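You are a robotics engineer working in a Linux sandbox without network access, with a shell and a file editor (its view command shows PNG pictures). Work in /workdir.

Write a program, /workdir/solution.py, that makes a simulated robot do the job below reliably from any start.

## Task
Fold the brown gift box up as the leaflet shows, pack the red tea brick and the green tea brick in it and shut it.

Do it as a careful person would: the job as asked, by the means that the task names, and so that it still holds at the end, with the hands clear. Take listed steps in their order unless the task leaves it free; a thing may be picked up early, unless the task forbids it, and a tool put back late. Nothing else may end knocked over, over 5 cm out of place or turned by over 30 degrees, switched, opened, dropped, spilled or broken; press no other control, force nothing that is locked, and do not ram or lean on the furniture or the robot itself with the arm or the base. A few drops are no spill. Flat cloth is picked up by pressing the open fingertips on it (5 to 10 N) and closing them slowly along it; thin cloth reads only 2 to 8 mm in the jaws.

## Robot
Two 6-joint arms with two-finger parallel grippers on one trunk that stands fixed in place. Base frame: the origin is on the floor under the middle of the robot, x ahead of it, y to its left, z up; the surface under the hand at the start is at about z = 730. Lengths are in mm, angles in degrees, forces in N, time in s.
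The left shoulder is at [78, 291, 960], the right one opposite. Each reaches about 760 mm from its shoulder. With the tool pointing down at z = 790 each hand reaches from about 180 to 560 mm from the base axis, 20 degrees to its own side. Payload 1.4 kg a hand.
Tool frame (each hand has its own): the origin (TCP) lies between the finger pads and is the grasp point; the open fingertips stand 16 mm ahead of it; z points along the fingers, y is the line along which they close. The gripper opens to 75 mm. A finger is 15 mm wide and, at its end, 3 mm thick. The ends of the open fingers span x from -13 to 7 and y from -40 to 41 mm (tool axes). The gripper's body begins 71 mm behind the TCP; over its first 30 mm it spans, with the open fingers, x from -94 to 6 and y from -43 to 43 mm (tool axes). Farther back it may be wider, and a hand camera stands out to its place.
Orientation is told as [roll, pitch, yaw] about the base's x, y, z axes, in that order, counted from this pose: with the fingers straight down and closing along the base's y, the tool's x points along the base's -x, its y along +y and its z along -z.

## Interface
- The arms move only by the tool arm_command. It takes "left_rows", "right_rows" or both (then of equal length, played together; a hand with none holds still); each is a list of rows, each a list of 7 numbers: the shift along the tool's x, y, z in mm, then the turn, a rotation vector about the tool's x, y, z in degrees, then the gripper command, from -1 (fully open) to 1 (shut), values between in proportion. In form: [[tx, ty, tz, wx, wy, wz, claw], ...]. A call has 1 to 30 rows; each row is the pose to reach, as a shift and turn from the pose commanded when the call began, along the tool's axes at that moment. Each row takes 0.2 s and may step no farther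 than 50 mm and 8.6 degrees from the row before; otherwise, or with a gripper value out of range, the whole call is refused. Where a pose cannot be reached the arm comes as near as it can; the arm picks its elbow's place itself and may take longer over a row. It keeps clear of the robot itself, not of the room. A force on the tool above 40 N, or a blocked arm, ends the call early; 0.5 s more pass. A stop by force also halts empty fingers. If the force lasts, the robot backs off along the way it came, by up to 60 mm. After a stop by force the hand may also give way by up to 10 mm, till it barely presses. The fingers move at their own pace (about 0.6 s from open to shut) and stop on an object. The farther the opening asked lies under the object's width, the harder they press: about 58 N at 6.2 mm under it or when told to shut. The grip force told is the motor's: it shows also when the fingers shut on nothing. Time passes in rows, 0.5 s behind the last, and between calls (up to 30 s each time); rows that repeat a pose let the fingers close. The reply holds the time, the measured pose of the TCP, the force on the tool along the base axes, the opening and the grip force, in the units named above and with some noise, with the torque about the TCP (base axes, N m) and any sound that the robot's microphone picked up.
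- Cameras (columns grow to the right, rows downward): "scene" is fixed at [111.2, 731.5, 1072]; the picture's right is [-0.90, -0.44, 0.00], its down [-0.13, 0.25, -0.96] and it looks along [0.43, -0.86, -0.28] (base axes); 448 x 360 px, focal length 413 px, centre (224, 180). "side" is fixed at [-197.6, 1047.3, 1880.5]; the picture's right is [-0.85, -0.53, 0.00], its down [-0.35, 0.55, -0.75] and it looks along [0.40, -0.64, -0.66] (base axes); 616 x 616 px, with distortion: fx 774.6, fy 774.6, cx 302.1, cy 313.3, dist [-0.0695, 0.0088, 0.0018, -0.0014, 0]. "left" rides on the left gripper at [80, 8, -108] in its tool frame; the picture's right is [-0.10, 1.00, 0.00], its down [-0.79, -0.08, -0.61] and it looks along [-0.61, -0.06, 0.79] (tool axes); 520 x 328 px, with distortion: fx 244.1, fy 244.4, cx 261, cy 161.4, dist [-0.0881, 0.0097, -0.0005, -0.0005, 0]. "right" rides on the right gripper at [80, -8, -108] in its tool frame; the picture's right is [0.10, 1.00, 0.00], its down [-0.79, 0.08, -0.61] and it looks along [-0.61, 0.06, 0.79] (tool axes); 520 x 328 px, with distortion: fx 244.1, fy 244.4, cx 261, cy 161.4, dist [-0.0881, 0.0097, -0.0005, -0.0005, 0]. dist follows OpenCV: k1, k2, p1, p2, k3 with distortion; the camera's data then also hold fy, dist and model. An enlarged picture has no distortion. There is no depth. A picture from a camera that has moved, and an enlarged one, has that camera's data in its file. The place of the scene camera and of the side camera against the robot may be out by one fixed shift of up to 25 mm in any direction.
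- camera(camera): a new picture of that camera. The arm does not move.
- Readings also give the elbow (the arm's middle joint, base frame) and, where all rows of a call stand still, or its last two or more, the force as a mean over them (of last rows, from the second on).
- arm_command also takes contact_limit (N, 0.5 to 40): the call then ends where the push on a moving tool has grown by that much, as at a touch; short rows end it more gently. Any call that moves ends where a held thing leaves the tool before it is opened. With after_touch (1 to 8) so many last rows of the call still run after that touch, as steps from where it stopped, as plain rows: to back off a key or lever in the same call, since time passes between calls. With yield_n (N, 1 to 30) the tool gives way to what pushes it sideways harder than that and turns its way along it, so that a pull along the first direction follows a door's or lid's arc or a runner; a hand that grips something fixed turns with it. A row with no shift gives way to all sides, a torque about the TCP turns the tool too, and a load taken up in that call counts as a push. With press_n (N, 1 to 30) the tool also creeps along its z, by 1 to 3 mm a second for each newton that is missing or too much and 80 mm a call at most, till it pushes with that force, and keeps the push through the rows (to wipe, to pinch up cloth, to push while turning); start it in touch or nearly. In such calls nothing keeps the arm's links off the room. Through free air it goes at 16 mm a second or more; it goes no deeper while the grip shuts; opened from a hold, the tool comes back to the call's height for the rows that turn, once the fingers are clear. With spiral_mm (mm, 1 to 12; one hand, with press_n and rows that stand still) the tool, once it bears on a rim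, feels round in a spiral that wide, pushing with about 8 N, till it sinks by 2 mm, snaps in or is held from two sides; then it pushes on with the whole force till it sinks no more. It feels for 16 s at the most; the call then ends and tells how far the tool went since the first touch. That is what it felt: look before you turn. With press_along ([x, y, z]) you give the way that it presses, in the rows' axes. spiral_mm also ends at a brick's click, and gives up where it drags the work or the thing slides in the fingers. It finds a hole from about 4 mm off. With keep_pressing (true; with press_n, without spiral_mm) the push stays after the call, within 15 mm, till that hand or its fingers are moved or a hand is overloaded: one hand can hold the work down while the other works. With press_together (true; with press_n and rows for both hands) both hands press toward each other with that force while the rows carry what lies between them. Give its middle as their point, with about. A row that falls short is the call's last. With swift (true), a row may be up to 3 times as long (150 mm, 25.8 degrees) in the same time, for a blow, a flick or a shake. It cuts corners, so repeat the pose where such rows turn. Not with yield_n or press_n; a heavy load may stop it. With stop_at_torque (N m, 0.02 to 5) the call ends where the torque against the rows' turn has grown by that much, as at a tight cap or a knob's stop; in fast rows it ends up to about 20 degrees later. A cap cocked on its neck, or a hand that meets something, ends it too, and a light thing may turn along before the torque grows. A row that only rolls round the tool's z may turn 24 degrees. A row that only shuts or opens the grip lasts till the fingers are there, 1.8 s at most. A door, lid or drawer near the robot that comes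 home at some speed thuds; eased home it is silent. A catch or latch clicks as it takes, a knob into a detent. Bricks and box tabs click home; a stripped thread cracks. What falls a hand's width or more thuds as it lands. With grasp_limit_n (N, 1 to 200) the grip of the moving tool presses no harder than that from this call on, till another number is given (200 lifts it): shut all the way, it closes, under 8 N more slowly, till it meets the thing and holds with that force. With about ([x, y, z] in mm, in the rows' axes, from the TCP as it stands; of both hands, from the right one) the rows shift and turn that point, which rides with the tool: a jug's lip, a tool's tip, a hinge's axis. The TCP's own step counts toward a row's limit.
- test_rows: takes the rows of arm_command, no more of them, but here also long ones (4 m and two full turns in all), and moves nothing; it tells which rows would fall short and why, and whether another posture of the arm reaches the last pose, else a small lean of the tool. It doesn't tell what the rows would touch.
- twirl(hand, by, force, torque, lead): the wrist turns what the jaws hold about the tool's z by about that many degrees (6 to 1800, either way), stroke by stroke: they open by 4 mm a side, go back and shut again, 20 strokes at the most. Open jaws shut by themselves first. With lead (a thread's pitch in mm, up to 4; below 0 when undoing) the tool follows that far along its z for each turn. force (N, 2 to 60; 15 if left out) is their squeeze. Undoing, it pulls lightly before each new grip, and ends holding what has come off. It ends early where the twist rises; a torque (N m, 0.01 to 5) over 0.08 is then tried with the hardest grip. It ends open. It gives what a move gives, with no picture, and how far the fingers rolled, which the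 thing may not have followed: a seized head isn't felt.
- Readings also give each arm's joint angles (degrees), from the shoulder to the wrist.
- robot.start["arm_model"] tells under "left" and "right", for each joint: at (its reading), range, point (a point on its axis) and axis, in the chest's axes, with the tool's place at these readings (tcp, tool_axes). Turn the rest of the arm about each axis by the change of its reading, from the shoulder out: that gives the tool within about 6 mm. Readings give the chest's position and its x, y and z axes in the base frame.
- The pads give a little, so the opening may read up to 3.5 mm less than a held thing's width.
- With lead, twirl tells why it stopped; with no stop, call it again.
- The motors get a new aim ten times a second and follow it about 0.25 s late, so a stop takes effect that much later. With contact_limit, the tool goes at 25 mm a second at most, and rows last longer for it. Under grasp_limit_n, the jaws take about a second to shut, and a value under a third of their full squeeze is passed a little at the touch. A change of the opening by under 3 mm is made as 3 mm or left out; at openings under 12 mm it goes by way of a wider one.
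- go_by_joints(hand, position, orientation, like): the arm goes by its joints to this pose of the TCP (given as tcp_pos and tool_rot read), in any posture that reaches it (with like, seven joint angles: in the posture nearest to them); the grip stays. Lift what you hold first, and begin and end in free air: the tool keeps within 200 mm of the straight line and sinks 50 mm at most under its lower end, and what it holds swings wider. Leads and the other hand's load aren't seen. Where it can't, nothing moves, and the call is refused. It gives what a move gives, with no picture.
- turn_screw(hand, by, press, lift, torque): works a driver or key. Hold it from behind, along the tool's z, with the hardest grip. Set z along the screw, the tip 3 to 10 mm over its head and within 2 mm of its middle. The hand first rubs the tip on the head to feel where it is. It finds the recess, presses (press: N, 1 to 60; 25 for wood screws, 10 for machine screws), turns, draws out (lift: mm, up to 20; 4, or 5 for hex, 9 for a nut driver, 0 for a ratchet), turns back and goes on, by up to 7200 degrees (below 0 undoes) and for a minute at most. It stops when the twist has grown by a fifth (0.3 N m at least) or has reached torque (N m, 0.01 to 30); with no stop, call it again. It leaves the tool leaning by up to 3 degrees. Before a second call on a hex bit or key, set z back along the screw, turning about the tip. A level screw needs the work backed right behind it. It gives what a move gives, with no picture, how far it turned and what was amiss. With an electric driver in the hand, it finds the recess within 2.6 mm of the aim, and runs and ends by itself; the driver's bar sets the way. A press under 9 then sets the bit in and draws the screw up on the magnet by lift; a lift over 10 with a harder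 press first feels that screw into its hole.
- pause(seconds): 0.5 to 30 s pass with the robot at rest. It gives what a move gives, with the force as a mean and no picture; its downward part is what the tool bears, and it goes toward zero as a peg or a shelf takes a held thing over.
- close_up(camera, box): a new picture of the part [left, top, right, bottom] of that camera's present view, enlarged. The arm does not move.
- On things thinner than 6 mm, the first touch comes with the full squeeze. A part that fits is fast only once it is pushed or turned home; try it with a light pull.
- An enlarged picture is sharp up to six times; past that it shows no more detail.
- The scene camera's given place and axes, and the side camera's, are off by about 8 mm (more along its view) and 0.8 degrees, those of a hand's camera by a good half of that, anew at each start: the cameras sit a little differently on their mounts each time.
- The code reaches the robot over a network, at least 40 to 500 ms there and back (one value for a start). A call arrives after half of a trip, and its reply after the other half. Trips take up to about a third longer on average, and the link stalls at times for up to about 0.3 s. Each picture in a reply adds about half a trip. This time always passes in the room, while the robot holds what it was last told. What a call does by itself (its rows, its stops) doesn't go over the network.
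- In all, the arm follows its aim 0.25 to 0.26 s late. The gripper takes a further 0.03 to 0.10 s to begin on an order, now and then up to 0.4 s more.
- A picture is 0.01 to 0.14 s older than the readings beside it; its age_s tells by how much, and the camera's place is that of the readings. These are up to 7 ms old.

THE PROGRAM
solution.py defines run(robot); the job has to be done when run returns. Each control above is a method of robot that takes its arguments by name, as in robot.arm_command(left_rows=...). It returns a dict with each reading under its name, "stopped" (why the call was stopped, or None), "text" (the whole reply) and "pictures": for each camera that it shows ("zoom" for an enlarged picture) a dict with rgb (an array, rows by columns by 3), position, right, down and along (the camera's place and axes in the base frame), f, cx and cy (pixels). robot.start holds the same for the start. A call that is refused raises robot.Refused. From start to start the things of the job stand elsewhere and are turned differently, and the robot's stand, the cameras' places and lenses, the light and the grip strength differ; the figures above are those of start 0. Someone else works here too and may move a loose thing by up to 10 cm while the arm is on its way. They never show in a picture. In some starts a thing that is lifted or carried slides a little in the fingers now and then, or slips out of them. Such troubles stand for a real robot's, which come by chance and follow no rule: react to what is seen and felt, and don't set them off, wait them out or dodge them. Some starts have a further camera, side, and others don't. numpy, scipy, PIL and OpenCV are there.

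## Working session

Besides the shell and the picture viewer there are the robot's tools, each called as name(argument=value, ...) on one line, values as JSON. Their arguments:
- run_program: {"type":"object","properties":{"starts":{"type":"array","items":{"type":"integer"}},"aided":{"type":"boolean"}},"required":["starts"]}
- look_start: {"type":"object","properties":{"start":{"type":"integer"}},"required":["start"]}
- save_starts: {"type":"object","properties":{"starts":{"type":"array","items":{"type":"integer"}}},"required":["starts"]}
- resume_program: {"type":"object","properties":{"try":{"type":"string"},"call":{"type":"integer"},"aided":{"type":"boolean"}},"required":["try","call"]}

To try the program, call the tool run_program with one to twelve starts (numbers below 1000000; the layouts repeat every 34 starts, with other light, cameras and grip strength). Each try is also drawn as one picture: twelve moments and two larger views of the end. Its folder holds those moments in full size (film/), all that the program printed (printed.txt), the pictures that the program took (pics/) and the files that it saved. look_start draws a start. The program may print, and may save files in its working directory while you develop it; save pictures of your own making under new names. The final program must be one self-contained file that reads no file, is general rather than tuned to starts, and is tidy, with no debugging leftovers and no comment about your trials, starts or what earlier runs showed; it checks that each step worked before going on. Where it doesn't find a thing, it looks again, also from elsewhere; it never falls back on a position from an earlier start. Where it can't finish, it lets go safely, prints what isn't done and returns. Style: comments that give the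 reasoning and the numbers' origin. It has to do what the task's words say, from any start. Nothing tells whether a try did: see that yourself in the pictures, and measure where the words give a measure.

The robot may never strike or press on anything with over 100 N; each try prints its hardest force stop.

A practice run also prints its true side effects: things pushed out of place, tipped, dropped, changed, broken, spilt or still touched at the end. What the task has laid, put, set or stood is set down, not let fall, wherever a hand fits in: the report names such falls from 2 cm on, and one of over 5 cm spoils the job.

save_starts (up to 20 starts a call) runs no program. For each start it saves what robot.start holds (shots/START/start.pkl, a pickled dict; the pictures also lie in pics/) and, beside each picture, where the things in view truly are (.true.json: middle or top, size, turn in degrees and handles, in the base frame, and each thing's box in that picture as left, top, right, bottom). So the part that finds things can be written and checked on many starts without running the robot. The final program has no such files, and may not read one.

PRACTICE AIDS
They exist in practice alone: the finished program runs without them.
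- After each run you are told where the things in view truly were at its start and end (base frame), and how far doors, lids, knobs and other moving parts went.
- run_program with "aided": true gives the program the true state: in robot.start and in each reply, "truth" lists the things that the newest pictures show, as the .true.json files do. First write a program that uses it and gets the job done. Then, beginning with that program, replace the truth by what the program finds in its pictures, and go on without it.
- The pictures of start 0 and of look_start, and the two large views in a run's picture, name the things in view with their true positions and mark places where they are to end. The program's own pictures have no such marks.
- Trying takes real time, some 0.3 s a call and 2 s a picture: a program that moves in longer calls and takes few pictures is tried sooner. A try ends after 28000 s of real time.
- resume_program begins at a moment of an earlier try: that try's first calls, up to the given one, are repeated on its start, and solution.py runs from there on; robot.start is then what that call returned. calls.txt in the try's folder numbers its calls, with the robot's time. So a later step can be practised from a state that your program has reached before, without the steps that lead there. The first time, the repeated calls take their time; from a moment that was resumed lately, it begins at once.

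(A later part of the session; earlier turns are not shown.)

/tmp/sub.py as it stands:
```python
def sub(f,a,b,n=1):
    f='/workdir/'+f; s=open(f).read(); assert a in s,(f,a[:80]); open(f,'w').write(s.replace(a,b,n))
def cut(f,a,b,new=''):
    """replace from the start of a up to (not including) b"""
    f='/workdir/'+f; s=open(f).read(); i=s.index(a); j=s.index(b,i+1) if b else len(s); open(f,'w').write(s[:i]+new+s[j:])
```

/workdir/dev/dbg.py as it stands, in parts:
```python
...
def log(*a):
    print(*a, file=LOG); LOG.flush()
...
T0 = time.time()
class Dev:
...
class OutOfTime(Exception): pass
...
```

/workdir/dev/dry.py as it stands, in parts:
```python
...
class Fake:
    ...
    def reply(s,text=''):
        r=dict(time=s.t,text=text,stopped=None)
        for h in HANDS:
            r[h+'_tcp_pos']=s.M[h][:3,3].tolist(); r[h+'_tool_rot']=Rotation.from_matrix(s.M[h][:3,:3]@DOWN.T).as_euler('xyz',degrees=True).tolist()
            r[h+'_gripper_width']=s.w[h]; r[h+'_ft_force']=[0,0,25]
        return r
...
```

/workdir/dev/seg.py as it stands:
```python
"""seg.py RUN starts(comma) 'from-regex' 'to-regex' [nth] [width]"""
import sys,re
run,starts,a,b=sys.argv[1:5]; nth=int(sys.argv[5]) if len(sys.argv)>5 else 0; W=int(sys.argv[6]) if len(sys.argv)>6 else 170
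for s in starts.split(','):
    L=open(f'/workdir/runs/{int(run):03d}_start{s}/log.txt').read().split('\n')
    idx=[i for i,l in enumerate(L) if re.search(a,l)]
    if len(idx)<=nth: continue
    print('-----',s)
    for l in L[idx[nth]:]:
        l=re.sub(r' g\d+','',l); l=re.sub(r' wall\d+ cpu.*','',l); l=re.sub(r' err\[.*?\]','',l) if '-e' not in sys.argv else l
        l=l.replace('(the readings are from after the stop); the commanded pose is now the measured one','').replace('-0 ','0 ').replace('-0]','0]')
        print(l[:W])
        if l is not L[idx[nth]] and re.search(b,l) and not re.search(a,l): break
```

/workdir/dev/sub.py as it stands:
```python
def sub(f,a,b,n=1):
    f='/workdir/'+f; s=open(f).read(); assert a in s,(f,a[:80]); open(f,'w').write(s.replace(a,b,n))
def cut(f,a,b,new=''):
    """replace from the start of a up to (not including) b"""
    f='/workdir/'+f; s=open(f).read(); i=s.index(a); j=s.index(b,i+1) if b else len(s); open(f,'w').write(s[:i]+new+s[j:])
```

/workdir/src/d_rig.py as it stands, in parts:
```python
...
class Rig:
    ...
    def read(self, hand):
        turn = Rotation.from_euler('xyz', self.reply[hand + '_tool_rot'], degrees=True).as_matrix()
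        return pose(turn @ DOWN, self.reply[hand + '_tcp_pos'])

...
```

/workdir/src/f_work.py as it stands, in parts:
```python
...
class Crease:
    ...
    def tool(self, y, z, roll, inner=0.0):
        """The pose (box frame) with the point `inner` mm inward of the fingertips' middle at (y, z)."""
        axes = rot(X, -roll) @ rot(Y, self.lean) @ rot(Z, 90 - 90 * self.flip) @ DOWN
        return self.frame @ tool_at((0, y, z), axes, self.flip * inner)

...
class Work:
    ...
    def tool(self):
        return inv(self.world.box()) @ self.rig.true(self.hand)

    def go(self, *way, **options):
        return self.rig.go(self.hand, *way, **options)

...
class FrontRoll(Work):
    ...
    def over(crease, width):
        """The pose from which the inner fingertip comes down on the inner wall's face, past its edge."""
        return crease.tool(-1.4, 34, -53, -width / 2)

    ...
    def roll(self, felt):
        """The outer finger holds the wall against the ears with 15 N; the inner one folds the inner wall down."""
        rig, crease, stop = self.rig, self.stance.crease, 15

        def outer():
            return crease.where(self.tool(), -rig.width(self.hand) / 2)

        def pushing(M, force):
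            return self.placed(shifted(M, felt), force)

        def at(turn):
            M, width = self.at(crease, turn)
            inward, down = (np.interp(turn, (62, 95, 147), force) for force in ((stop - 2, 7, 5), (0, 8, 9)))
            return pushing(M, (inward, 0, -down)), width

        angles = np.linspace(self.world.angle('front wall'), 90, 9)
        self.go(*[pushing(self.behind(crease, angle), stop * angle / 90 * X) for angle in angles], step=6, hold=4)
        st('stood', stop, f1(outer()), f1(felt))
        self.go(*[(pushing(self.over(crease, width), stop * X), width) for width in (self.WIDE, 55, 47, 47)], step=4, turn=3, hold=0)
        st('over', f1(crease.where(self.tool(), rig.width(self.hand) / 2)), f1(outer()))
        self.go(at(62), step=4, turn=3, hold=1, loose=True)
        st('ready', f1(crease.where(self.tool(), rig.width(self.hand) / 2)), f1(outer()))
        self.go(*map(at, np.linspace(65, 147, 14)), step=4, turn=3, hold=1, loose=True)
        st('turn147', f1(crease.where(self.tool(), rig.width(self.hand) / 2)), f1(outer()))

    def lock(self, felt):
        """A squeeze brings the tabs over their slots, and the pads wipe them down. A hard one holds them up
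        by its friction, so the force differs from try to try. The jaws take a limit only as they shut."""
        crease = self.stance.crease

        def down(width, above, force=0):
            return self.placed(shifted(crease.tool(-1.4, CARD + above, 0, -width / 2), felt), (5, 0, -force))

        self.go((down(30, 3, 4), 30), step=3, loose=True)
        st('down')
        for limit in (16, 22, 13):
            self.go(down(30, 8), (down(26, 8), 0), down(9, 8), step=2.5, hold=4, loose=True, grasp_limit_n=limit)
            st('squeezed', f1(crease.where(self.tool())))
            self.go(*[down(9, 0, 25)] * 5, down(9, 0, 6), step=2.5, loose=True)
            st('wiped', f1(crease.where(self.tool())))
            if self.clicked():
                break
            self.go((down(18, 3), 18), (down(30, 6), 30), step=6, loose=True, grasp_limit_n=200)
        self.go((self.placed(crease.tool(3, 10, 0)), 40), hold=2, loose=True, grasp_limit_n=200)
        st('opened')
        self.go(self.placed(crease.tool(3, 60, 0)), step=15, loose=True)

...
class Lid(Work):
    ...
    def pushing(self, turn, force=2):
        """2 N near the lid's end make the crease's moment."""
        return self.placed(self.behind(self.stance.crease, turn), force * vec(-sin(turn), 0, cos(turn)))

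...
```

```bash
cd /workdir; cat src/b_arm.py | sed -n 1,115p; sed -n 1,140p src/d_rig.py
```

```text
# ---------------------------------------------------------------- the arms
# Link lengths and joint ranges are those of robot.start["arm_model"]: a yaw joint, three
# parallel pitch joints, and two wrist joints that meet in one point.
HANDS = ('left', 'right')
SIGN = {'left': 1, 'right': -1}
OTHER = {'left': 'right', 'right': 'left'}
UPPER, FORE, LINK, ELBOW_BEND = 264.0, 252.2, 73.7, 13.8
WRIST = vec(-44, 0, -166.6)
JOINT_LOW = vec(-148, -88, -999, -88, 2, -118)
JOINT_HIGH = vec(173, 118, 175, 88, 178, 118)
STIFFNESS = vec(250, 400, 200, 25, 25, 8.5)  # N m / rad: motor torque over each joint's lag
DOWN = np.diag([-1.0, 1.0, -1.0])  # tool axes with the fingers straight down
TIP = 16.0  # the fingertips lie this far ahead of the TCP


def shoulder(hand):
    return vec(60, 300 * SIGN[hand], 960)


def tool_at(point, R, side=0.0):
    """The tool pose with axes R whose fingertip, `side` mm along the tool's y, is at point."""
    return pose(R, np.asarray(point, float) - R @ vec(0, side, TIP))


def lever(axes):
    """A hand's error is a turn about its wrist and a shift; the shift is counted at the TCP of an upright hand.

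    This is the arm by which the turn moves the TCP farther, so that a leaning hand's height errs more.
    """
    return -axes @ WRIST - WRIST[2] * Z


def solve_arm(hand, M):
    """Joint angles, slack (degrees to the nearest limit) and link points for a stack of tool poses."""
    R = M[..., :3, :3]
    wrist = M[..., :3, 3] + R @ WRIST
    d = wrist - shoulder(hand)
    out = unit(d * vec(1, 1, 0))
    across = np.cross(Z, out)
    pitch = np.arctan2((R[..., 2] * out).sum(-1), R[..., 2, 2]) % (2 * np.pi)
    link = np.sin(pitch)[..., None] * out + np.cos(pitch)[..., None] * Z
    normal = np.cross(across, link)
    top, root = wrist - LINK * link, shoulder(hand) + 20 * out
    r, u = ((top - root) * out).sum(-1), (top - root)[..., 2]
    span = np.hypot(r, u)
    bend = np.arccos(np.clip((span ** 2 - UPPER ** 2 - FORE ** 2) / (2 * UPPER * FORE), -1, 1))
    lift = np.arctan2(r, u) - np.arctan2(FORE * np.sin(bend), UPPER + FORE * np.cos(bend))
    q = np.degrees(np.stack([
        -SIGN[hand] * np.arctan2(d[..., 1], d[..., 0]), lift, bend, pitch - lift - bend,
        np.arcsin(np.clip((R[..., 2] * across).sum(-1), -1, 1)),
        np.arctan2((R[..., 1] * normal).sum(-1), (R[..., 0] * normal).sum(-1))], -1))
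    q = q + vec(0, 0, ELBOW_BEND, -ELBOW_BEND, 90, 0)
    slack = np.minimum(np.minimum(q - JOINT_LOW, JOINT_HIGH - q).min(-1), (UPPER + FORE - span) / 2)
    elbow = root + UPPER * (np.sin(lift)[..., None] * out + np.cos(lift)[..., None] * Z)
    return q, slack, np.stack([root, elbow, top, wrist, wrist - 55 * normal], -2)


def forward(hand, q):
    """Tool pose, joint axes and joint points for joint angles as solve_arm gives them."""
    out = vec(cos(q[0]), -SIGN[hand] * sin(q[0]), 0)
    across = np.cross(Z, out)

    def way(deg):
        return sin(deg) * out + cos(deg) * Z

    root = shoulder(hand) + 20 * out
    elbow = root + UPPER * way(q[1])
    top = elbow + FORE * way(q[1] + q[2] - ELBOW_BEND)
    link = way(q[1] + q[2] + q[3])
    wrist = top + LINK * link
    normal = np.cross(across, link)
    z = sin(q[4]) * link - cos(q[4]) * across
    x = cos(q[5]) * normal - sin(q[5]) * np.cross(z, normal)
    R = np.c_[x, np.cross(z, x), z]
    return (pose(R, wrist - R @ WRIST), np.array([-SIGN[hand] * Z, across, across, across, -normal, -z]),
            np.array([shoulder(hand), root, elbow, top, wrist, wrist]))


def loaded(hand, M, force):
    """What to command so that the soft arm rests at M while its fingertips push with force."""
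    if not np.any(force):
        return M
    q = solve_arm(hand, M)[0]
    rest, axes, points = forward(hand, q)
    torque = (axes * np.cross((carry(M, TIP * Z) - points) / 1000, force)).sum(1)
    return forward(hand, q + np.degrees(torque / STIFFNESS))[0] @ inv(rest) @ M


# The gripper as balls in the tool frame: x, y (for each side), z, radius, rides on a finger.
_GRIPPER = np.array([(x, s * y, z, r, s * rides) for s in (1, -1) for x, y, z, r, rides in (
    (-4, 2, -8, 11, 1), (-10, 5, -34, 16, 1), (-36, 5, -32, 14, 1), (-10, 9, -58, 16, 1), (-80, 9, -62, 16, 1),
    (-16, 20, -74, 23, 0), (-46, 20, -74, 23, 0), (-76, 20, -74, 23, 0))] + [
    (-45, 0, -115, 34, 0), (-45, 0, -150, 34, 0), (-45, 0, -180, 34, 0),
    (85, 0, -123, 25, 0), (45, 0, -120, 12, 0), (15, 0, -120, 12, 0)], float)
# The links as balls: weights of (shoulder, elbow, forearm's end, wrist, wrist motor), radius.
_LINKS = np.array([(0, 0, 0, 0, 1, 38), (0, 0, .5, .5, 0, 38), (0, 0, 1, 0, 0, 42), (0, .25, .75, 0, 0, 40),
                   (0, .5, .5, 0, 0, 40), (0, .75, .25, 0, 0, 40), (0, 1, 0, 0, 0, 50)], float)
RADII = np.r_[_GRIPPER[:, 3], _LINKS[:, 5]]


def arm_balls(hand, M, width, told=None):
    """Slack and ball centres (base frame) for a stack of tool poses, which the arm takes when told others."""
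    _, slack, points = solve_arm(hand, M if told is None else told)
    local = _GRIPPER[:, :3] + width / 2 * _GRIPPER[:, 4:] * Y
    gripper = local @ np.swapaxes(M[..., :3, :3], -1, -2) + M[..., None, :3, 3]
    return slack, np.concatenate([gripper, _LINKS[:, :5] @ points], -2)


def gap_between(a, b):
    """Least gap between each arm posture of the stack a and all postures of the stack b."""
    b, rb = b.reshape(-1, 3), np.tile(RADII, b.size // (3 * len(RADII)))
    d = np.sqrt(np.maximum((a * a).sum(-1)[..., None] + (b * b).sum(-1) - 2 * a @ b.T, 0))
    return (d - RADII[:, None] - rb).min((-1, -2))




# ---------------------------------------------------------------- moving and looking
PLATFORM = (vec(-200, -400, 865), vec(165, 400, 925))  # the slab that carries the arms
REST = {hand: tool_at((290, 430 * SIGN[hand], 880), rot(Z, 15 * SIGN[hand]) @ DOWN) for hand in HANDS}
OPEN = 75.0
LOWER = 2.7  # how much sooner the fingertips touch down than pictures tell
PATIENCE = 3000  # s; about twice what the job takes


class Stuck(Exception):
    """The job cannot go on."""


    """A piece of work has gone wrong: the hands back off, look, and plan it anew."""


def rows_between(here, goal, step, turn):
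    """Poses from here to goal, at most `step` mm and `turn` degrees apart."""
    count = max(np.linalg.norm(goal[:3, 3] - here[:3, 3]) / step,
                np.degrees(np.linalg.norm(rotvec(here[:3, :3].T @ goal[:3, :3]))) / turn, 1)
    return [between(here, goal, t) for t in np.linspace(0, 1, int(np.ceil(count)) + 1)[1:]]


def room_gap(balls, far):
    """Least gap of each posture to the robot's platform and to the leaflet, which leans back from x = far."""
    platform = np.linalg.norm(np.maximum(np.maximum(PLATFORM[0] - balls, balls - PLATFORM[1]), 0), axis=-1)
    leaflet = (far - balls[..., 0]) * cos(20) + (balls[..., 2] - TABLE) * sin(20)
    return (np.minimum(platform, leaflet) - RADII).min(-1)


class Rig:
    """The robot, moved by true poses: the tracker's error estimates are taken out of each command."""

    def __init__(self, robot):
        self.robot, self.reply, self.world = robot, robot.start, Tracker()
        self.command = {hand: self.read(hand) for hand in HANDS}
        self.opening = {hand: self.width(hand) for hand in HANDS}
        self.wanted, self.looked_from = dict(self.command), dict(self.command)
        self.mount = dict.fromkeys(HANDS)
        self.tint, self.near, self.far, self.clicks, self.done = {}, 200.0, 620.0, 0, set()
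        self.deadline = robot.start['time'] + PATIENCE

    def read(self, hand):
        turn = Rotation.from_euler('xyz', self.reply[hand + '_tool_rot'], degrees=True).as_matrix()
        return pose(turn @ DOWN, self.reply[hand + '_tcp_pos'])

    def true(self, hand, M=None):
        M = self.read(hand) if M is None else M
        R, d = self.world.error(hand)
        return pose(R @ M[:3, :3], M[:3, 3] + d + (R - np.eye(3)) @ lever(M[:3, :3]) - LOWER * Z)

    def told(self, hand, M):
        """The inverse of `true`, also for a stack of poses."""
        (R, d), M = self.world.error(hand), M.copy()
        M[..., :3, :3] = R.T @ M[..., :3, :3]
        M[..., :3, 3] -= d + lever(M[..., :3, :3]) @ (R - np.eye(3)).T - LOWER * Z
        return M

    def aim(self, hand):
        return self.true(hand, self.command[hand])

    def width(self, hand):
        return self.reply[hand + '_gripper_width']

    def force(self, hand):
        return vec(*self.reply.get(hand + '_mean force', self.reply[hand + '_ft_force']))

    def balls(self, hand):
        return arm_balls(hand, self.true(hand), self.width(hand))[1]

    def play(self, hand, path, loose=False, beside=None, **options):
        """Plays a list of (pose to command, opening).

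        With `loose` the hand holds nothing, so it goes on where the robot thinks that it has lost something.
        `beside` is a true pose to which the other hand moves meanwhile.
        """
        other, ramp, stops = OTHER[hand], 5, 0
        if beside is not None:
            self.wanted[other], ramp = self.told(other, beside), min(len(path), 30)
        while path:
            part = {hand: path[:30]}
            if self.wanted[other] is not self.command[other]:  # also after a stop, which takes its press away
                part[other] = [(between(self.command[other], self.wanted[other], min(1, (i + 1) / ramp)),
                                self.opening[other]) for i in range(max(ramp, len(part[hand])))]
                part[hand] += part[hand][-1:] * (ramp - len(part[hand]))
            rows = {arm + '_rows': [self._row(arm, *step) for step in steps] for arm, steps in part.items()}
            try:
                self.note(self.robot.arm_command(**rows, **options))
            except self.robot.Refused as refusal:
                raise Again(str(refusal))
            why = re.search(r'(?:stopped in|as the arm can:) row (\d+).*', self.reply['text'])
            if not (why or self.reply['stopped']):
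                self.command[hand], self.opening[hand] = part[hand][-1]
                self.command[other], self.wanted[hand] = self.wanted[other], self.command[hand]
                path = path[30:]
                continue
            done, stops = min(int(why[1]) if why else 1, len(path)), stops + 1
            why = why[0] if why else str(self.reply['stopped'])
            self.command = {arm: self.read(arm) for arm in HANDS}
            self.wanted[hand], self.opening[hand] = self.command[hand], path[done - 1][1]
            short = re.search(r'short by ([\d.]+) mm and ([\d.]+) deg', why)
            if stops > 6 or not (short and max(map(float, short.groups())) < 6 or loose and 'left the tool' in why):
                self.wanted = dict(self.command)
                raise Again(why)
            if short and done == len(path):
                return
            goal, opening = path[min(done, len(path) - 1)]
            path = [(M, opening) for M in rows_between(self.command[hand], goal, 12, 6)] + path[done + 1:]

    def _row(self, hand, M, opening):
        M = inv(self.command[hand]) @ M
        claw = float(np.clip(1 - 2 * opening / OPEN, -1, 1))
        return [*M[:3, 3].tolist(), *np.degrees(rotvec(M[:3, :3])).tolist(), claw]

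    def listen(self, reply):
        self.clicks += sum(line.count('click') for line in reply['text'].split('\n') if line.startswith('heard'))
        return reply

    def note(self, reply):
        self.reply = self.listen(reply)

    def wait(self, seconds):
        self.note(self.robot.pause(seconds=seconds))

    def go(self, hand, *way, step=25, turn=6, hold=1, **options):
        """Straight moves through true poses, each alone or paired with a jaw opening; step and turn per row."""
        here, opening, path = self.command[hand], self.opening[hand], []
        for goal in way:
            goal, opening = goal if isinstance(goal, tuple) else (goal, opening)
            goal = self.told(hand, goal)
            path += [(M, opening) for M in rows_between(here, goal, step, turn)]
            here = goal
        self.play(hand, path + path[-1:] * hold, **options)

    def grip(self, hand, opening, limit=200, rows=4):
        self.go(hand, (self.aim(hand), opening), hold=rows, grasp_limit_n=limit)

    def has_card(self, hand):
```

```bash
cd /workdir; cat dev/dbg.py dev/mk.sh; ls runs/053_start68 | head -40; sed -n 140,251p src/d_rig.py
```

```text
# ---- development harness
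import pickle, copy, sys, os, time, resource
WALL = float(open('/workdir/dev/wall.txt').read())
LOG = open('log.txt', 'a')
def log(*a):
    print(*a, file=LOG); LOG.flush()
f1 = lambda v: '[' + ' '.join('%.1f' % x for x in v) + ']'
f0 = lambda v: '[' + ' '.join('%.0f' % x for x in v) + ']'
ab = lambda k: ''.join(w[0] for w in k.split()).upper() if k != 'lid' else 'LID'
T0 = time.time()
class Dev:
    truth = {}; calls = 0; rig = None; saved = []; shown = {}
class OutOfTime(Exception): pass
class Proxy:
    def __init__(s, robot):
        s._r = robot; s.start = robot.start; s.Refused = robot.Refused; s.note(robot.start)
    def note(s, r):
        for t in r.get('truth', []): Dev.truth[t['name'].replace('brown gift box', 'box').replace('box ', '')] = t
        if 'left_tcp_pos' in r:
            extra = [l[:160] for l in r['text'].split('\n') if l and not l.startswith(('time', 'left_', 'right_', 'chest', 'left joints', 'right joints')) and 'as much as was asked' not in l and 'stops so far' not in l]
            if extra and Dev.calls: log('  #', Dev.calls, extra)
        return r
    def __getattr__(s, name):
        def call(**k):
            if time.time() > WALL: log('WALL', Dev.calls); raise OutOfTime()
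            r = getattr(s._r, name)(**k); Dev.calls += 1
            return s.note(r)
        return call
def st(tag, *more):
    rig = Dev.rig; w = rig.world; tr = Dev.truth; s = ''
    for h in HANDS:
        if rig.read(h)[2, 3] < 830 and abs(rig.read(h)[1, 3]) < 410 or rig.width(h) < 70:
            s += f" {h[0]}:F{f0(w.box()[:3, :3].T @ rig.force(h))} w{rig.width(h)} g{rig.reply[h + '_grasp_force']:.0f}"
    if 'box' in tr:
        b = tr['box']; now = {k: t['now'] for k, t in tr.items() if 'now' in t}
        s += f" B{f0(b['centre'][:2])}{wrap(b['yaw'] + 90):.0f}{' tilt%d' % b['tilt'] if b['tilt'] else ''}"
        s += ''.join(f" {ab(k)}={a:.0f}" for k, a in now.items() if abs(a - Dev.shown.get(k, 0)) > 0.7); Dev.shown.update({k: a for k, a in now.items() if abs(a - Dev.shown.get(k, 0)) > 0.7})
    log(f"{tag} c{Dev.calls} t{rig.reply['time']:.0f}" + s, *more)
def snap(v): Dev.rig.robot.camera(camera=v)
_look = Rig.look
def look(self, viewer, *a, **k):
    w = self.world; tr = Dev.truth; met = -1
    try:
        met = _look(self, viewer, *a, **k)
    finally:
        off = ''.join(f" {ab(n)}={w.angle(n):.0f}/{tr[n]['now']:.0f}" for n in HINGES if n in tr and abs(w.angle(n) - tr[n]['now']) > 4)
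        log(f"  look {viewer} c{Dev.calls} met{met:.2f} box{f1(w.x[:3])} err{f1(w.x[Tracker.VIEWER[viewer]])}{off}")
    return met
Rig.look = look
_picture = Rig.picture
def picture(self, viewer):
    p = _picture(self, viewer); os.makedirs('seen', exist_ok=True)
    pickle.dump(dict(x=self.world.x, P=self.world.P, tint=self.tint[viewer], place=p.place, pivot=p.pivot, hidden=np.packbits(p.hidden), viewer=viewer, truth=Dev.truth), open(f'seen_{Dev.calls:04d}.pkl', 'wb'))
    return p
Rig.picture = picture
def mark(name, **more):
    """a moment that a later try can resume from"""
    rig = Dev.rig
    Dev.saved.append(dict(name=name, calls=Dev.calls, time=rig.reply['time'], truth=dict(Dev.truth), x=rig.world.x.copy(), P=rig.world.P.copy(), more=more,
                          rig=copy.deepcopy({k: v for k, v in rig.__dict__.items() if k not in ('robot', 'world', 'last_picture')})))
    pickle.dump(Dev.saved, open('marks.pkl', 'wb')); log(f'== mark {name} call {Dev.calls} t{rig.reply["time"]:.0f} wall{time.time() - T0:.0f} cpu{time.process_time():.0f} mb{resource.getrusage(0).ru_maxrss >> 10}')
def begin(robot):
    """the rig, fresh or as it was at the mark of an earlier try that this try resumes; and that mark's name"""
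    import glob
    rig = Dev.rig = _Rig.__new__(_Rig)
    t = robot.start.get('time', 0)
    if t:
        for f in sorted(glob.glob('/workdir/runs/*/marks.pkl'), reverse=True):
            marks = pickle.load(open(f, 'rb'))
            hit = [i for i, m in enumerate(marks) if abs(m['time'] - t) < 1.0 and np.allclose(m['rig']['reply']['left_tcp_pos'] + m['rig']['reply']['right_tcp_pos'], robot.start['left_tcp_pos'] + robot.start['right_tcp_pos'], atol=3)]
            if hit:
                m = marks[hit[-1]]; Dev.saved = marks[:hit[-1] + 1]; Dev.truth.update(m['truth']); rig.__init__(Proxy(robot)); Dev.calls = m['calls']
                rig.__dict__.update(copy.deepcopy(m['rig'])); rig.world.x, rig.world.P = m['x'].copy(), m['P'].copy(); rig.wanted = dict(rig.command); Dev.shown.clear()
                log('resumed', f, m['name']); return rig, m['name']
        raise RuntimeError('no mark at %s' % t)
    rig.__init__(Proxy(robot))
    return rig, None

_run, _Rig = run, Rig
def run(robot):
    global Rig, survey
    rig, at = begin(robot)
    Rig = lambda robot: rig
    if at:
        survey = lambda rig: None; rig.done = set(rig.done); rig.deadline = robot.start['time'] + PATIENCE
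    try: _run(robot)
    except OutOfTime: pass
# usage: mk.sh MINUTES  (wall-clock limit of the next run, from now)
cd /workdir; echo $(( $(date +%s) + 60 * ${1:-45} )) > dev/wall.txt; cat src/[a-h]_*.py dev/dbg.py > solution.py; python3 -m py_compile solution.py
calls.txt
film
film.png
log.txt
marks.pkl
pics
printed.txt
seen
seen_0005.pkl
seen_0006.pkl
seen_0007.pkl
seen_0011.pkl
seen_0020.pkl
seen_0029.pkl
seen_0045.pkl
seen_0062.pkl
seen_0078.pkl
seen_0080.pkl
seen_0085.pkl
seen_0088.pkl
seen_0104.pkl
seen_0120.pkl
seen_0136.pkl
seen_0139.pkl
seen_0143.pkl
seen_0149.pkl
seen_0154.pkl
seen_0159.pkl
seen_0165.pkl
seen_0170.pkl
seen_0186.pkl
seen_0190.pkl
seen_0209.pkl
seen_0214.pkl
seen_0218.pkl
seen_0237.pkl
seen_0238.pkl
seen_0239.pkl
seen_0243.pkl
seen_0247.pkl
    def has_card(self, hand):
        """The pads give, so one layer of card reads about 2 mm; more, and it lies at a slant."""
        return 1.0 < self.width(hand) < 4.5

    def settle(self, hand, M, offset=(0, 0, 0), push=(0, 0, 0)):
        """Friction leaves the arm short of its aim. Makes that up and returns the offset that it took."""
        offset = vec(*offset)
        for _ in range(2):
            short = M[:3, 3] - self.true(hand)[:3, 3]
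            if np.linalg.norm(short) < 0.8:
                break
            offset = np.clip(offset + 0.8 * short, -12, 12)
            self.go(hand, shifted(loaded(hand, M, push), offset), step=4)
        return offset

    def _route(self, hand, goal, clear):
        """A way by the joints, with the shoulder lifting the arm over what stands on the table."""
        start, end = solve_arm(hand, self.command[hand])[0], solve_arm(hand, goal)[0]
        t = np.linspace(0, 1, 61)
        onward, arch = np.clip((t - 0.1) / 0.8, 0, 1), np.clip(np.minimum(t, 1 - t) / 0.2, 0, 1)
        other, card, best = self.balls(OTHER[hand]), cKDTree(self.world.rim()[0]), None
        for lift in range(0, 36, 5):
            joints = start + np.outer(onward, end - start) - np.outer(arch, vec(0, lift, 0, 0, 0, 0))
            poses = np.array([forward(hand, q)[0] for q in joints])
            balls = arm_balls(hand, poses, OPEN)[1]
            height = (balls[..., 2] - RADII).min(-1) - TABLE
            floor = np.minimum(clear, np.interp(t, (0, 0.2, 0.8, 1), (height[0] - 2, clear, clear, height[-1] - 2)))
            gaps = np.min([room_gap(balls, self.far), gap_between(balls, other), (card.query(balls)[0] - RADII).min(-1)], 0)
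            margin = min((height - floor).min(), (gaps - min(15, gaps[0] - 2, gaps[-1] - 2)).min())
            if best is None or margin > best[0]:
                best = margin, poses
            if margin >= 0:
                break
        return best

    def travel(self, hand, M, opening=None, clear=60):
        """Takes the hand through free air to M, `clear` mm above the table on the way."""
        opening = self.opening[hand] if opening is None else opening
        goal = self.told(hand, M)
        margin, poses = self._route(hand, goal, clear)
        log('  route', hand, round(margin)) if margin < 0 else 0
        path, last = [], self.command[hand]
        for this, ahead in zip(poses, poses[1:]):
            turn = np.degrees(np.linalg.norm(rotvec(last[:3, :3].T @ ahead[:3, :3])))
            if turn > 8.3 or np.linalg.norm(ahead[:3, 3] - last[:3, 3]) > 40:
                path.append(this)
                last = this
        way = [(self.true(hand, this), opening) for this in path] + [(M, opening)]
        self.go(hand, *way, step=45, turn=8.4, hold=2)
        self.realign(hand)

    def realign(self, hand):
        """Rows are steps from the robot's own aim, which a stop may have moved. In free air, where friction
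        leaves the hand 5 mm off at the most, a greater gap shows this, and a move by the joints sets it right."""
        aim = self.command[hand]
        off = inv(aim) @ self.read(hand)
        if np.linalg.norm(off[:3, 3]) > 6 or np.degrees(np.linalg.norm(rotvec(off[:3, :3]))) > 2.5:
            turn = Rotation.from_matrix(aim[:3, :3] @ DOWN).as_euler('xyz', degrees=True)
            with suppress(self.robot.Refused):
                self.note(self.robot.go_by_joints(hand=hand, position=aim[:3, 3].tolist(), orientation=turn.tolist(),
                                                  like=self.reply[hand + '_joint angles']))
            st('realigned', hand, f1(off[:3, 3]), f1(np.degrees(rotvec(off[:3, :3]))), f1(self.read(hand)[:3, 3] - aim[:3, 3]))

    def rest(self, hand):
        if np.linalg.norm(self.command[hand][:3, 3] - REST[hand][:3, 3]) > 40:
            self.travel(hand, REST[hand], OPEN)

    def back_off(self, hand):
        """Lets go and draws the hand back along its fingers, where nothing can be in their way."""
        here = self.true(hand)
        if here[2, 3] < TABLE + 150:
            opening = min(self.width(hand) + 14, OPEN) if self.width(hand) > 1 else 0
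            with suppress(Again):
                self.go(hand, (here, opening), hold=3, loose=True, grasp_limit_n=200)
            with suppress(Again):
                self.go(hand, shifted(here, 10 * Z - 55 * here[:3, 2]), step=10, loose=True)

    def picture(self, viewer):
        picture = Picture(self.listen(self.robot.camera(camera=viewer))['pictures'][viewer], viewer)
        if viewer in HANDS:
            tool, before = self.read(viewer), self.looked_from[viewer]
            picture.place, picture.pivot = picture.place @ self.mount[viewer], tool[:3, 3] - lever(tool[:3, :3])
            picture.hide_fingers(tool, self.width(viewer))
            # The hand's error changes with its posture, by some mm and a degree or two at most.
            mm = np.linalg.norm(tool[:3, 3] - before[:3, 3])
            deg = np.degrees(np.linalg.norm(rotvec(before[:3, :3].T @ tool[:3, :3])))
            self.world.wander(viewer, min(0.5 + mm / 80 + deg / 25, 4), min(0.1 + deg / 60, 1.5))
            self.looked_from[viewer] = tool
        for hand in HANDS:
            if hand != viewer:
                picture.hide_balls(self.world.camera(picture), self.balls(hand))
        if viewer not in self.tint:
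            self.tint[viewer] = picture.table_tint()
        picture.sort_colours(self.tint[viewer])
        self.last_picture = picture
        return picture

    def calibrate(self, hand):
        """Finds how the hand's camera sits on its mount, from the fingertips that it sees. Returns a score."""
        picture = Picture(self.robot.close_up(camera=hand, box=[150, 70, 370, 209])['pictures']['zoom'], hand)
        tool, score = fit_fingertips(picture, self.read(hand), self.width(hand))
        return inv(picture.place) @ self.read(hand) @ inv(tool), score

    def look(self, viewer, shapes=()):
        """Brings the tracker up to date from one picture; `shapes` are other crease angles that the box may have."""
        picture, was = self.picture(viewer), self.world.box()
        met = self.world.follow(picture, shapes)
        moved = inv(was) @ self.world.box()
        if met <= Tracker.LOST or np.linalg.norm(moved[:2, 3]) > 25 or abs(heading(moved)) > 12:
            raise Again('the box is not where it was')
        self.world.check_ears(picture)
        return met
```

```bash
cd /workdir; cat src/h_job.py; cat src/g_pack.py
```

```text
# ---------------------------------------------------------------- the job
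LOOKOUTS = (290, 190, 980), (290, 330, 960), (360, 140, 980)


def overlook(rig, headings, shapes=()):
    """Finds the box from high above, with all three cameras. Returns their pictures."""
    for x, y, z in LOOKOUTS:
        for hand in HANDS:
            rig.travel(hand, tool_at((x, y * SIGN[hand], z), rot(Z, -15 * SIGN[hand]) @ DOWN), OPEN)
        for hand in HANDS:
            if rig.mount[hand] is None:
                rig.mount[hand], score = rig.calibrate(hand)
                log('cal', hand, '%.2f' % score, f1(rig.mount[hand][:3, 3]))
        pictures = [rig.picture(viewer) for viewer in ('scene', *HANDS)]
        met = rig.world.find(pictures, headings)
        if shapes:
            met = np.mean([rig.world.follow(picture, shapes) for picture in pictures])
        st('overlook', f'{met:.2f}', f1(rig.world.x[:3]), *[f'{ab(n)}={a:.0f}' for n, a in rig.world.angles().items() if abs(a) > 2])
        if met > 0.5:
            for picture in pictures[1:]:
                rig.world.check_ears(picture)
            return pictures
    raise Stuck('the box is not in sight')


def survey(rig):
    """Finds the blank and the bricks. The blank lies on the table and clear of the leaflet, which tells the room."""
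    rig.world.x[:2] = 420, 0
    pictures = overlook(rig, range(0, 360, 8))
    corners = carry(rig.world.box(), box_corners({}))
    rig.near, rig.far = corners[:, 0].min(), corners[:, 0].max() + 10
    rig.bricks = {colour: best_sighting(sightings(rig, pictures, colour), ROUGH) for colour in BRICK_HAND}
    st('found', round(rig.near), round(rig.far))


def move_box(rig, handle, goal):
    for _ in range(4):
        left, legs = min((handle.legs(way, rig) for way in ways_to(rig, goal)), key=lambda plan: (plan[0], len(plan[1])))
        if not legs:
            return
        hand, stance, way = legs[0]
        log('move', hand, len(way), f0(goal[:2, 3]), round(heading(goal)))
        rig.rest(OTHER[hand])
        handle.start(rig, hand, stance, None)
        handle.do(way)
        if len(legs) == 1:
            return


def drag_box(rig, drag, work):
    """Draws the box, unturned, to the nearest place where `work` is well in reach."""
    here, steps = rig.world.box(), range(-120, 121, 20)
    goals = within_room(rig, np.array([shifted(here, vec(x, y, 0)) for x in steps for y in steps]))
    if len(goals):
        goal = goals[np.argmax(np.minimum(promise(work, goals, rig), 12) - np.linalg.norm((goals - here)[:, :2, 3], axis=1) / 25)]
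        grips = list(itertools.product(HANDS, drag.stances))
        found = [margins(*grip, np.array([here, goal]), rig)[0].min() for grip in grips]
        log('drag', f0(goal[:2, 3]), round(max(found)))
        if max(found) > 0 and np.linalg.norm(goal - here) > 10:
            hand, stance = grips[np.argmax(found)]
            rig.rest(OTHER[hand])
            drag.start(rig, hand, stance, None)
            drag.do(goal)


def still_to_do(rig, steps):
    """The steps with their unfinished works. An ear that has been knocked back is folded again."""
    for side, (end, wall) in itertools.product(HANDS, (('front', 'tabs'), ('back', 'back wall'))):
        if wall not in rig.done and rig.world.angle(f'{side} {end} ear') < Ear.IN:
            rig.done.discard(f'{side} {end} ear')
    return [left for left in ([work for work in step if work.name not in rig.done] for step in steps) if left]


def work_through(rig, all_steps):
    """Does the steps in their order; within a step, whichever work the arms reach best comes first."""
    failures, failed, moves = Counter(), None, 0
    while rig.reply['time'] < rig.deadline:
        work = failed
        try:
            if failed:
                for hand in failed.hand, OTHER[failed.hand]:
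                    rig.back_off(hand)
                overlook(rig, heading(rig.world.box()) + np.arange(-64, 65, 8), failed.shapes)
                failed = None
                mark('recovered')
            steps, box = still_to_do(rig, all_steps), rig.world.box()
            if not steps:
                return
            (margin, hand, stance, hold), work = max(
                ((choose(work, box, rig), work) for work in steps[0]),
                key=lambda found: found[0][0] - 99 * (not found[1].suits(box, rig)))
            handle = Handle([side for side in HANDS if side + ' side' in rig.done])
            if moves < 3 and (margin < work.least or not work.suits(box, rig)):
                moves += 1
                if handle.stances and choose(handle, box, rig)[0] > ENOUGH:
                    work = handle
                    move_box(rig, handle, best_station(rig, steps, handle))
                elif margin < 2 and not rig.done & {colour + ' tea brick' for colour in BRICK_HAND}:
                    wanted, work = handle if handle.stances else work, Drag()
                    drag_box(rig, work, wanted)
                mark('moved')
                continue
            log('WORK', work.name, hand, round(margin))
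            if margin < -5:
                raise Stuck(f'the {work.name} is out of reach')
            work.start(rig, hand, stance, hold)
            for arm in HANDS:
                rig.rest(arm)
            work.do()
            rig.done.add(work.name)
            moves = 0
            mark(work.name)
        except Again as trouble:
            st('AGAIN', work.name, str(trouble)[:90])
            failed, moves = work, 0
            failures[work.name] += 1
            if failures[work.name] > 4:
                raise Stuck(f'{work.name}: {trouble}')
            for stance in (work.stance, work.hold):  # another way to stand may do better
                if stance:
                    stance.cost += 1.5
    raise Stuck('the job has taken far too long')


def job():
    """The leaflet's steps, with the bricks set aside first and packed before the lid is shut."""
    return [[Park(colour) for colour in BRICK_HAND], [side_work(side) for side in HANDS],
            [Ear(side, 'front') for side in HANDS], [FrontEdge()], [FrontUp()], [FrontRoll()],
            [Ear(side, 'back') for side in HANDS], [wing_work(side) for side in HANDS] + [flap_work()],
            [BackUp()], [Pack(colour) for colour in BRICK_HAND], [Shut()]]


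def run(robot):
    rig, steps = Rig(robot), job()
    try:
        survey(rig)
        work_through(rig, steps)
    except (Stuck, Again) as trouble:
        log('STUCK', trouble)
        for hand in HANDS:
            rig.back_off(hand)
        print(f'Stopped: {trouble}. Not done:', ', '.join(work.name for step in still_to_do(rig, steps) for work in step))
    for hand in HANDS:
        with suppress(Again):
            rig.rest(hand)
    st('END')


# ---------------------------------------------------------------- the bricks
BRICK_HAND = {'red': 'left', 'green': 'right'}
GRASPS = [Stance([tool_at((0, 0, z), rot(Y, lean) @ DOWN) for z in (7, 70)], OPEN, abs(lean) / 5)
          for lean in (0, -12, 12, -24, 24)]
# The soft pads also bear a slight sideways lean, which gains 30 mm of reach.
GRASPS += [Stance([tool_at((0, 0, z), rot(X, side) @ rot(Y, lean) @ DOWN) for z in (9, 70)], OPEN, 5 + abs(lean) / 5)
           for lean in (0, -12, 12, -24, 24) for side in (-9, 9)]
SURE, ROUGH = 6, 16  # a sighting's greatest doubt to grasp by it, and to go for a closer look
BRICK_RIM = np.array([(x, y, 0) for x in (-42, -21, 0, 21, 42) for y in (-24, 24)], float)


def sightings(rig, pictures, colour):
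    """(doubt, pose) for each blob of the brick's colour. The leaflet's drawings lie beyond `far`.

    The doubt is the outline's misfit in mm, and one more for each 100 mm that the camera stands aside.
    """
    found = []
    for picture in pictures:
        camera = rig.world.camera(picture)
        for M, misfit in (fit_brick(picture, camera, hull, TABLE + 1) for hull in picture.bricks[colour]):
            if 120 < M[0, 3] < rig.far:
                found.append((misfit + np.linalg.norm((M - camera)[:2, 3]) / 100, M))
    log('  brick', colour, [(f0(M[:2, 3]), round(heading(M)), round(float(doubt), 1)) for doubt, M in found])
    return found


def best_sighting(found, most=SURE):
    doubt, M = min(found, key=lambda sighting: sighting[0], default=(np.inf, None))
    return M if doubt < most else None


def see_brick(rig, hand, colour):
    return best_sighting(sightings(rig, [rig.picture(hand)], colour))


def find_brick(rig, colour):
    """Looks for a brick from high above, over one part of the table after the other."""
    hand, found = BRICK_HAND[colour], []
    for x, y, turn in ((290, 300, 0), (290, 420, 25), (360, 140, -20), (380, 300, 0), (290, 150, -20), (230, 300, 0)):
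        rig.travel(hand, tool_at((x, y * SIGN[hand], 960), rot(Z, turn * SIGN[hand]) @ DOWN), OPEN)
        found += sightings(rig, [rig.picture(hand), rig.picture('scene')], colour)
        if best_sighting(found) is not None:
            break
    if best_sighting(found, ROUGH) is None:
        raise Stuck(f'the {colour} brick is not in sight')
    return best_sighting(found, ROUGH)


def bring_brick(rig, colour, plan, arrive=lambda place: place):
    """Carries a brick along the way that plan(brick) gives with the grasp, and sets it down at arrive(its end)."""
    hand = BRICK_HAND[colour]
    for attempt in range(8):
        if rig.bricks[colour] is None:
            rig.bricks[colour] = find_brick(rig, colour)
        grasp, way = plan(rig.bricks[colour])
        rig.bricks[colour] = None
        rig.travel(hand, way[0] @ grasp.poses[1], OPEN)
        found = sightings(rig, [rig.picture(hand)], colour)
        seen = best_sighting(found, SURE + attempt / 2)
        rig.bricks[colour] = best_sighting(found, ROUGH if attempt % 2 == 0 else SURE)
        if seen is None:
            continue
        if abs(wrap(heading(seen) - heading(way[0]))) > 90:
            seen = seen @ HALF_TURN
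        if np.linalg.norm(seen[:2, 3] - way[0][:2, 3]) > 25 or abs(wrap(heading(seen) - heading(way[0]))) > 15:
            continue
        rig.go(hand, seen @ shifted(grasp.poses[0], 28 * Z), seen @ grasp.poses[0], step=12)
        rig.grip(hand, 0, 35)
        st('brick gripped')
        held = inv(seen) @ rig.true(hand)

        def holding():
            return abs(rig.width(hand) - BRICK[1]) < 6

        def set_down(place):
            goal = place @ held
            rig.go(hand, shifted(goal, (rig.aim(hand)[2, 3] - goal[2, 3]) * Z), shifted(goal, 8 * Z), step=10, hold=0)
            rig.go(hand, shifted(goal, -3 * Z), step=3, hold=2)
            st('set down')
            rig.bricks[colour] = place if holding() else None

        rig.bricks[colour] = None
        try:
            if holding():
                rig.go(hand, *(way[1:-1] @ held), step=25, turn=8)
            if holding():
                set_down(arrive(way[-1]))
        except Again as trouble:
            log('  brick trouble', trouble)
            if holding():  # it is taken back the way it came
                nearest = np.linalg.norm((way[:-1] @ held - rig.true(hand))[:, :2, 3], axis=1).argmin()
                rig.go(hand, *(way[max(nearest, 1):0:-1] @ held), step=20, turn=8)
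                set_down(seen)
                raise
        here = rig.true(hand)
        rig.go(hand, (here, 60), here, here, shifted(here, 70 * Z), loose=True, grasp_limit_n=200)
        if rig.bricks[colour] is not None:
            return
        log('  lost the brick')
        rig.bricks[colour] = see_brick(rig, hand, colour)
    raise Stuck(f'the {colour} brick cannot be carried')


def brick_way(start, corners, goal, height):
    """Brick poses from start by way of the corners to goal. It has turned before it is half way."""
    points = np.array([start[:2, 3], *corners, goal[:2, 3]])
    gone = np.r_[0, np.cumsum(np.linalg.norm(np.diff(points, axis=0), axis=1))]
    poses = []
    for t in np.linspace(0, 1, 25):
        x, y = (np.interp(t * gone[-1], gone, points[:, i]) for i in (0, 1))
        poses.append(pose(between(start, goal, min(1, 3 * t))[:3, :3], (x, y, TABLE + height(x, y))))
    return np.array([start, *poses, goal]), gone[-1]


class Park(Work):
    """Sets a brick aside, so that the box can be turned and the hands can lean beside it."""

    def __init__(self, colour):
        self.name, self.colour, self.hands, self.stances = f'room where the {colour} brick lay', colour, (BRICK_HAND[colour],), ()

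    def plan(self, brick):
        rig, found = self.rig, []
        goal = planar(np.clip(400, rig.near + 60, rig.far - 60), 440 * SIGN[self.hand], 20 * SIGN[self.hand], TABLE)
        for start, end in itertools.product((brick, brick @ HALF_TURN), (goal, goal @ HALF_TURN)):
            way = brick_way(start, [], end, lambda x, y: 14)[0]
            turn = abs(wrap(heading(end) - heading(start)))
            found += [(margins(self.hand, grasp, way[::3], rig)[0].min() - turn / 90, grasp, way) for grasp in GRASPS]
        return max(found, key=lambda option: option[0])[1:]

    def do(self):
        bring_brick(self.rig, self.colour, self.plan)


class Pack(Work):
    """Sets a brick down in its half of the box, lengthwise from front to back."""

    def __init__(self, colour):
        self.name, self.colour, self.hands = colour + ' tea brick', colour, (BRICK_HAND[colour],)
        self.stances = []
        # With its fin toward the raised lid, the hand must lean away from it to clear the wings.
        for turn, grasp in ((180, GRASPS[0]), (0, GRASPS[1]), (0, GRASPS[3])):
            place = planar(2, 33 * SIGN[self.hands[0]], turn, CARD)
            self.stances.append(Stance(place @ grasp.poses, 55, grasp.cost, place=place, grasp=grasp))

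    def suits(self, boxes, rig):
        """The raised lid must not stand between the brick and its place."""
        brick = rig.bricks[self.colour]
        brick = REST[self.hands[0]] if brick is None else brick
        return ((brick[:3, 3] - boxes[..., :3, 3]) * boxes[..., :3, 0]).sum(-1) < 60

    def plan(self, brick):
        """The best grasp and way into the box. It keeps low, but clears the 42 mm walls by what the arm may sag."""
        rig, box = self.rig, self.world.box()
        card, other, found = cKDTree(self.world.rim()[0]), rig.balls(OTHER[self.hand]), []

        def low(x, y):
            x, y, _ = carry(inv(box), (x, y, 0))
            return np.interp(max(abs(x) - 67, abs(y) - 82), (75, 135), (62, 14))

        routes = [[], [(-130, 0)]] + [corners for y in (150, -150) for corners in ([(0, y)], [(230, y), (0, y)])]
        for stance, start, corners in itertools.product(self.stances, (brick, brick @ HALF_TURN), routes):
            way, length = brick_way(start, [carry(box, (*c, 0))[:2] for c in corners], box @ stance.place, low)
            margin, balls = margins(self.hand, Stance(stance.grasp.poses[:1], 55), way, rig)
            rim = BRICK_RIM @ np.swapaxes(way[2:-1, :3, :3], 1, 2) + way[2:-1, None, :3, 3]
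            gaps = ((card.query(balls[1:-1])[0] - RADII).min() / 2, gap_between(balls[:, 0], other).min() / 2,
                    2 * card.query(rim)[0].min(), (way[:, 0, 3].min() - rig.near + 20) / 4)
            found.append((min(margin.min(), *gaps, 8) - length / 200 - stance.cost / 2, stance.grasp, way, corners))
        best = max(found, key=lambda option: option[0])
        log('  pack plan', round(best[0], 1), best[3:])
        return best[1:3]

    def arrive(self, place):
        """Into the box the brick goes by a fresh look."""
        in_box = inv(self.world.box()) @ place
        self.rig.look(self.hand)
        return self.world.box() @ in_box

    def do(self):
        rig, world = self.rig, self.world
        for _ in range(3):
            bring_brick(rig, self.colour, self.plan, self.arrive)
            rig.look(self.hand)
            seen = best_sighting(sightings(rig, [rig.last_picture], self.colour))
            st('packed')
            if seen is None:  # the walls or the fingers hide too much of it; it was let go on the base
                return
            rig.bricks[self.colour] = seen
            rim = carry(inv(world.box()) @ seen, BRICK_RIM) * (1, SIGN[self.hand], 1)
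            if -56 < rim[:, 0].min() and rim[:, 0].max() < 64 and 0 < rim[:, 1].min() and rim[:, 1].max() < 73:
                return
        raise Stuck(f'the {self.name} does not lie in its place')
```

```bash
cd /workdir; cp -r src bak/src_run53; python3 - <<'E'
exec(open('/workdir/dev/sub.py').read())
f='src/f_work.py'
sub(f,'''        """The outer finger holds the wall against the ears with 15 N; the inner one folds the inner wall down."""
        rig, crease, stop = self.rig, self.stance.crease, 15
''','''        """The outer finger stands the wall against the ears; the inner one folds the inner wall down.

        The push eases before that: past 110 degrees, the ears would stand under the inner wall and block it.
        """
        rig, crease, stop = self.rig, self.stance.crease, 12
''')
sub(f,"((stop - 2, 7, 5), (0, 8, 9)))","((6, 3.5, 4), (0, 7, 7)))")
sub(f,"self.go(*[(pushing(self.over(crease, width), stop * X), width) for width","self.go(*[(pushing(self.over(crease, width), 8 * X), width) for width")
sub(f,"return crease.tool(-1.4, 34, -53, -width / 2)","return crease.tool(-1.4, 33, -53, -width / 2)")
sub(f,"for limit in (16, 22, 13):","for limit in (24, 13, 9, 18):")
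sub('dev/dbg.py',"    pickle.dump(Dev.saved, open('marks.pkl', 'wb')); log(f'== mark {name} call {Dev.calls} t{rig.reply[\"time\"]:.0f} wall{time.time() - T0:.0f} cpu{time.process_time():.0f} mb{resource.getrusage(0).ru_maxrss >> 10}')",
"    pickle.dump(Dev.saved, open('marks.pkl', 'wb')); log(f'== mark {name} call {Dev.calls} t{rig.reply[\"time\"]:.0f} wall{time.time() - T0:.0f} cpu{time.process_time():.0f} mb{resource.getrusage(0).ru_maxrss >> 10}')\n    if name in open('/workdir/dev/stop.txt').read().split(','): raise OutOfTime()")
E
printf 'tabs,recovered' > dev/stop.txt; bash dev/mk.sh 16
```

```text
(no output)
```

```bash
cd /workdir; python3 dev/seg.py 053 100,96,81,94 'WORK tabs' 'AGAIN|mark tabs' 0 200 | grep -v "look\|^hold"; python3 dev/seg.py 053 73 'WORK tabs' 'AGAIN|mark tabs' 0 200 | tail -5
```

```text
----- 100
WORK tabs left 10
touch -7 [-0.2 -0.8 -0.0] [1.2 -0.3 -0.9] [-1 1 8]
stood c247 t625 l:F[-9 2 -2] w64.8 r:F[6 -2 21] w0.0 B[424 170]-124 RS=81 RFE=99 FW=92 WT=51 LS=81 LFE=99 15 [3.5 26.3] [-0.0 -0.0 -0.9]
over c248 t627 l:F[-6 -1 2] w47.1 r:F[7 -2 21] w0.0 B[423 170]-123 RFE=104 FW=92 LFE=105 [31.8 67.5] [3.0 30.2]
ready c249 t629 l:F[-12 0 5] w37.6 r:F[5 -2 21] w0.0 B[423 169]-123 RFE=116 FW=94 LS=80 LFE=117 [32.7 58.6] [5.6 32.6]
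  # 250 ['stopped in row 17 (left hand): the force on the tool passed its limit at 47 N ']
AGAIN c250 t633 l:F[-5 -4 19] w34.6 r:F[4 -3 8] w0.0 B[423 169]-123 RS=82 RFE=119 WT=56 IW=34 LS=82 tabs stopped in row 17 (left hand): the force on the tool passed its limit at 47 N (the reading
----- 96
WORK tabs left 12
touch -7 [0.6 -1.2 -0.0] [0.1 0.8 -0.1] [-2 1 6]
stood c232 t591 l:F[-9 1 -4] w64.4 r:F[7 -2 22] w0.0 B[428 51]-104 LFE=99 WT=50 FW=92 LS=81 RFE=98 RS=81 15 [-1.2 26.5] [-0.0 -0.0 -0.1]
over c233 t593 l:F[-7 -2 2] w47.0 r:F[7 -1 22] w0.0 B[429 49]-105 LFE=106 FW=92 RFE=105 [31.2 69.1] [1.5 32.6]
ready c234 t595 l:F[-10 2 2] w38.4 r:F[8 -2 22] w0.0 B[429 48]-105 LFE=113 RFE=112 [31.0 60.0] [2.7 34.0]
  # 235 ['stopped in row 22 (left hand): the force on the tool passed its limit at 44 N ']
AGAIN c235 t600 l:F[-4 1 15] w33.7 r:F[5 -1 10] w0.0 B[429 48]-105 LFE=116 IW=40 WT=55 LS=83 RFE=115 RS=83 tabs stopped in row 22 (left hand): the force on the tool passed its limit at 44 N (the readi
----- 81
WORK tabs right 10
touch -4 [0.9 0.8 -0.0] [-0.4 -1.2 1.1] [0 -1 5]
stood c229 t574 l:F[6 -2 19] w0.0 r:F[-8 1 -2] w64.6 B[422 -176]122 RFE=102 RS=81 FW=92 WT=52 LFE=100 LS=80 15 [1.9 26.9] [0.0 0.0 1.1]
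over c230 t576 l:F[6 -2 20] w0.0 r:F[-6 0 2] w47.4 B[421 -176]122 RFE=106 LFE=104 [30.5 67.5] [1.1 30.4]
ready c231 t578 l:F[6 -2 19] w0.0 r:F[-11 -1 3] w38.1 B[421 -176]122 RFE=115 FW=93 WT=54 LFE=112 [30.8 58.5] [2.8 32.6]
  # 232 ['stopped in row 18 (right hand): the force on the tool passed its limit at 48 N (the readings are from after the stop); the commanded pose is now the measured on']
AGAIN c232 t582 l:F[4 -1 6] w0.0 r:F[-4 3 18] w34.2 B[421 -176]122 RFE=117 RS=83 FW=92 WT=57 IW=36 LFE=114 LS=83 tabs stopped in row 18 (right hand): the force on the tool passed its limit at 48 N (th
----- 94
WORK tabs left 12
touch -7 [-0.2 -1.9 -0.0] [0.6 -1.3 -2.7] [0 1 4]
stood c251 t613 l:F[-10 1 -1] w64.6 r:F[7 -2 21] w0.0 B[402 84]-121 RS=80 RFE=100 FW=92 WT=51 LS=80 LFE=101 15 [1.9 24.9] [-0.0 -0.0 -2.7]
over c252 t615 l:F[-7 -2 1] w47.2 r:F[6 -2 21] w0.0 B[402 84]-120 RFE=108 FW=93 LFE=108 [32.0 66.2] [2.8 29.1]
ready c253 t617 l:F[-8 -1 2] w37.7 r:F[7 -1 20] w0.0 B[402 84]-120 RS=79 RFE=118 FW=94 BW=0 LS=79 LFE=117 [31.9 55.4] [4.1 29.9]
  # 254 ['stopped in row 18 (left hand): the force on the tool passed its limit at 44 N ']
AGAIN c254 t621 l:F[-2 -1 16] w33.8 r:F[4 -2 9] w0.0 B[402 84]-120 RS=81 RFE=122 WT=53 IW=35 LS=81 LFE=119 tabs stopped in row 18 (left hand): the force on the tool passed its limit at 44 N (the readi
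hold c236 t581 l:F[4 2 20] w0.0 B[445 -169]75
  look right c238 met0.81 box[447.0 -165.0 76.0] WT=49/44 IW=14/19
touch -4 [0.7 0.5 0.0] [0.5 0.7 -1.2] [-3 -4 10]
  # 245 ['stopped in row 6 (right hand): the force on the tool passed its limit at 40 N ']
AGAIN c245 t594 l:F[2 2 8] w0.0 r:F[0 0 0] w64.0 B[445 -169]75 tabs stopped in row 6 (right hand): the force on the tool passed its limit at 40 N (the reading
```

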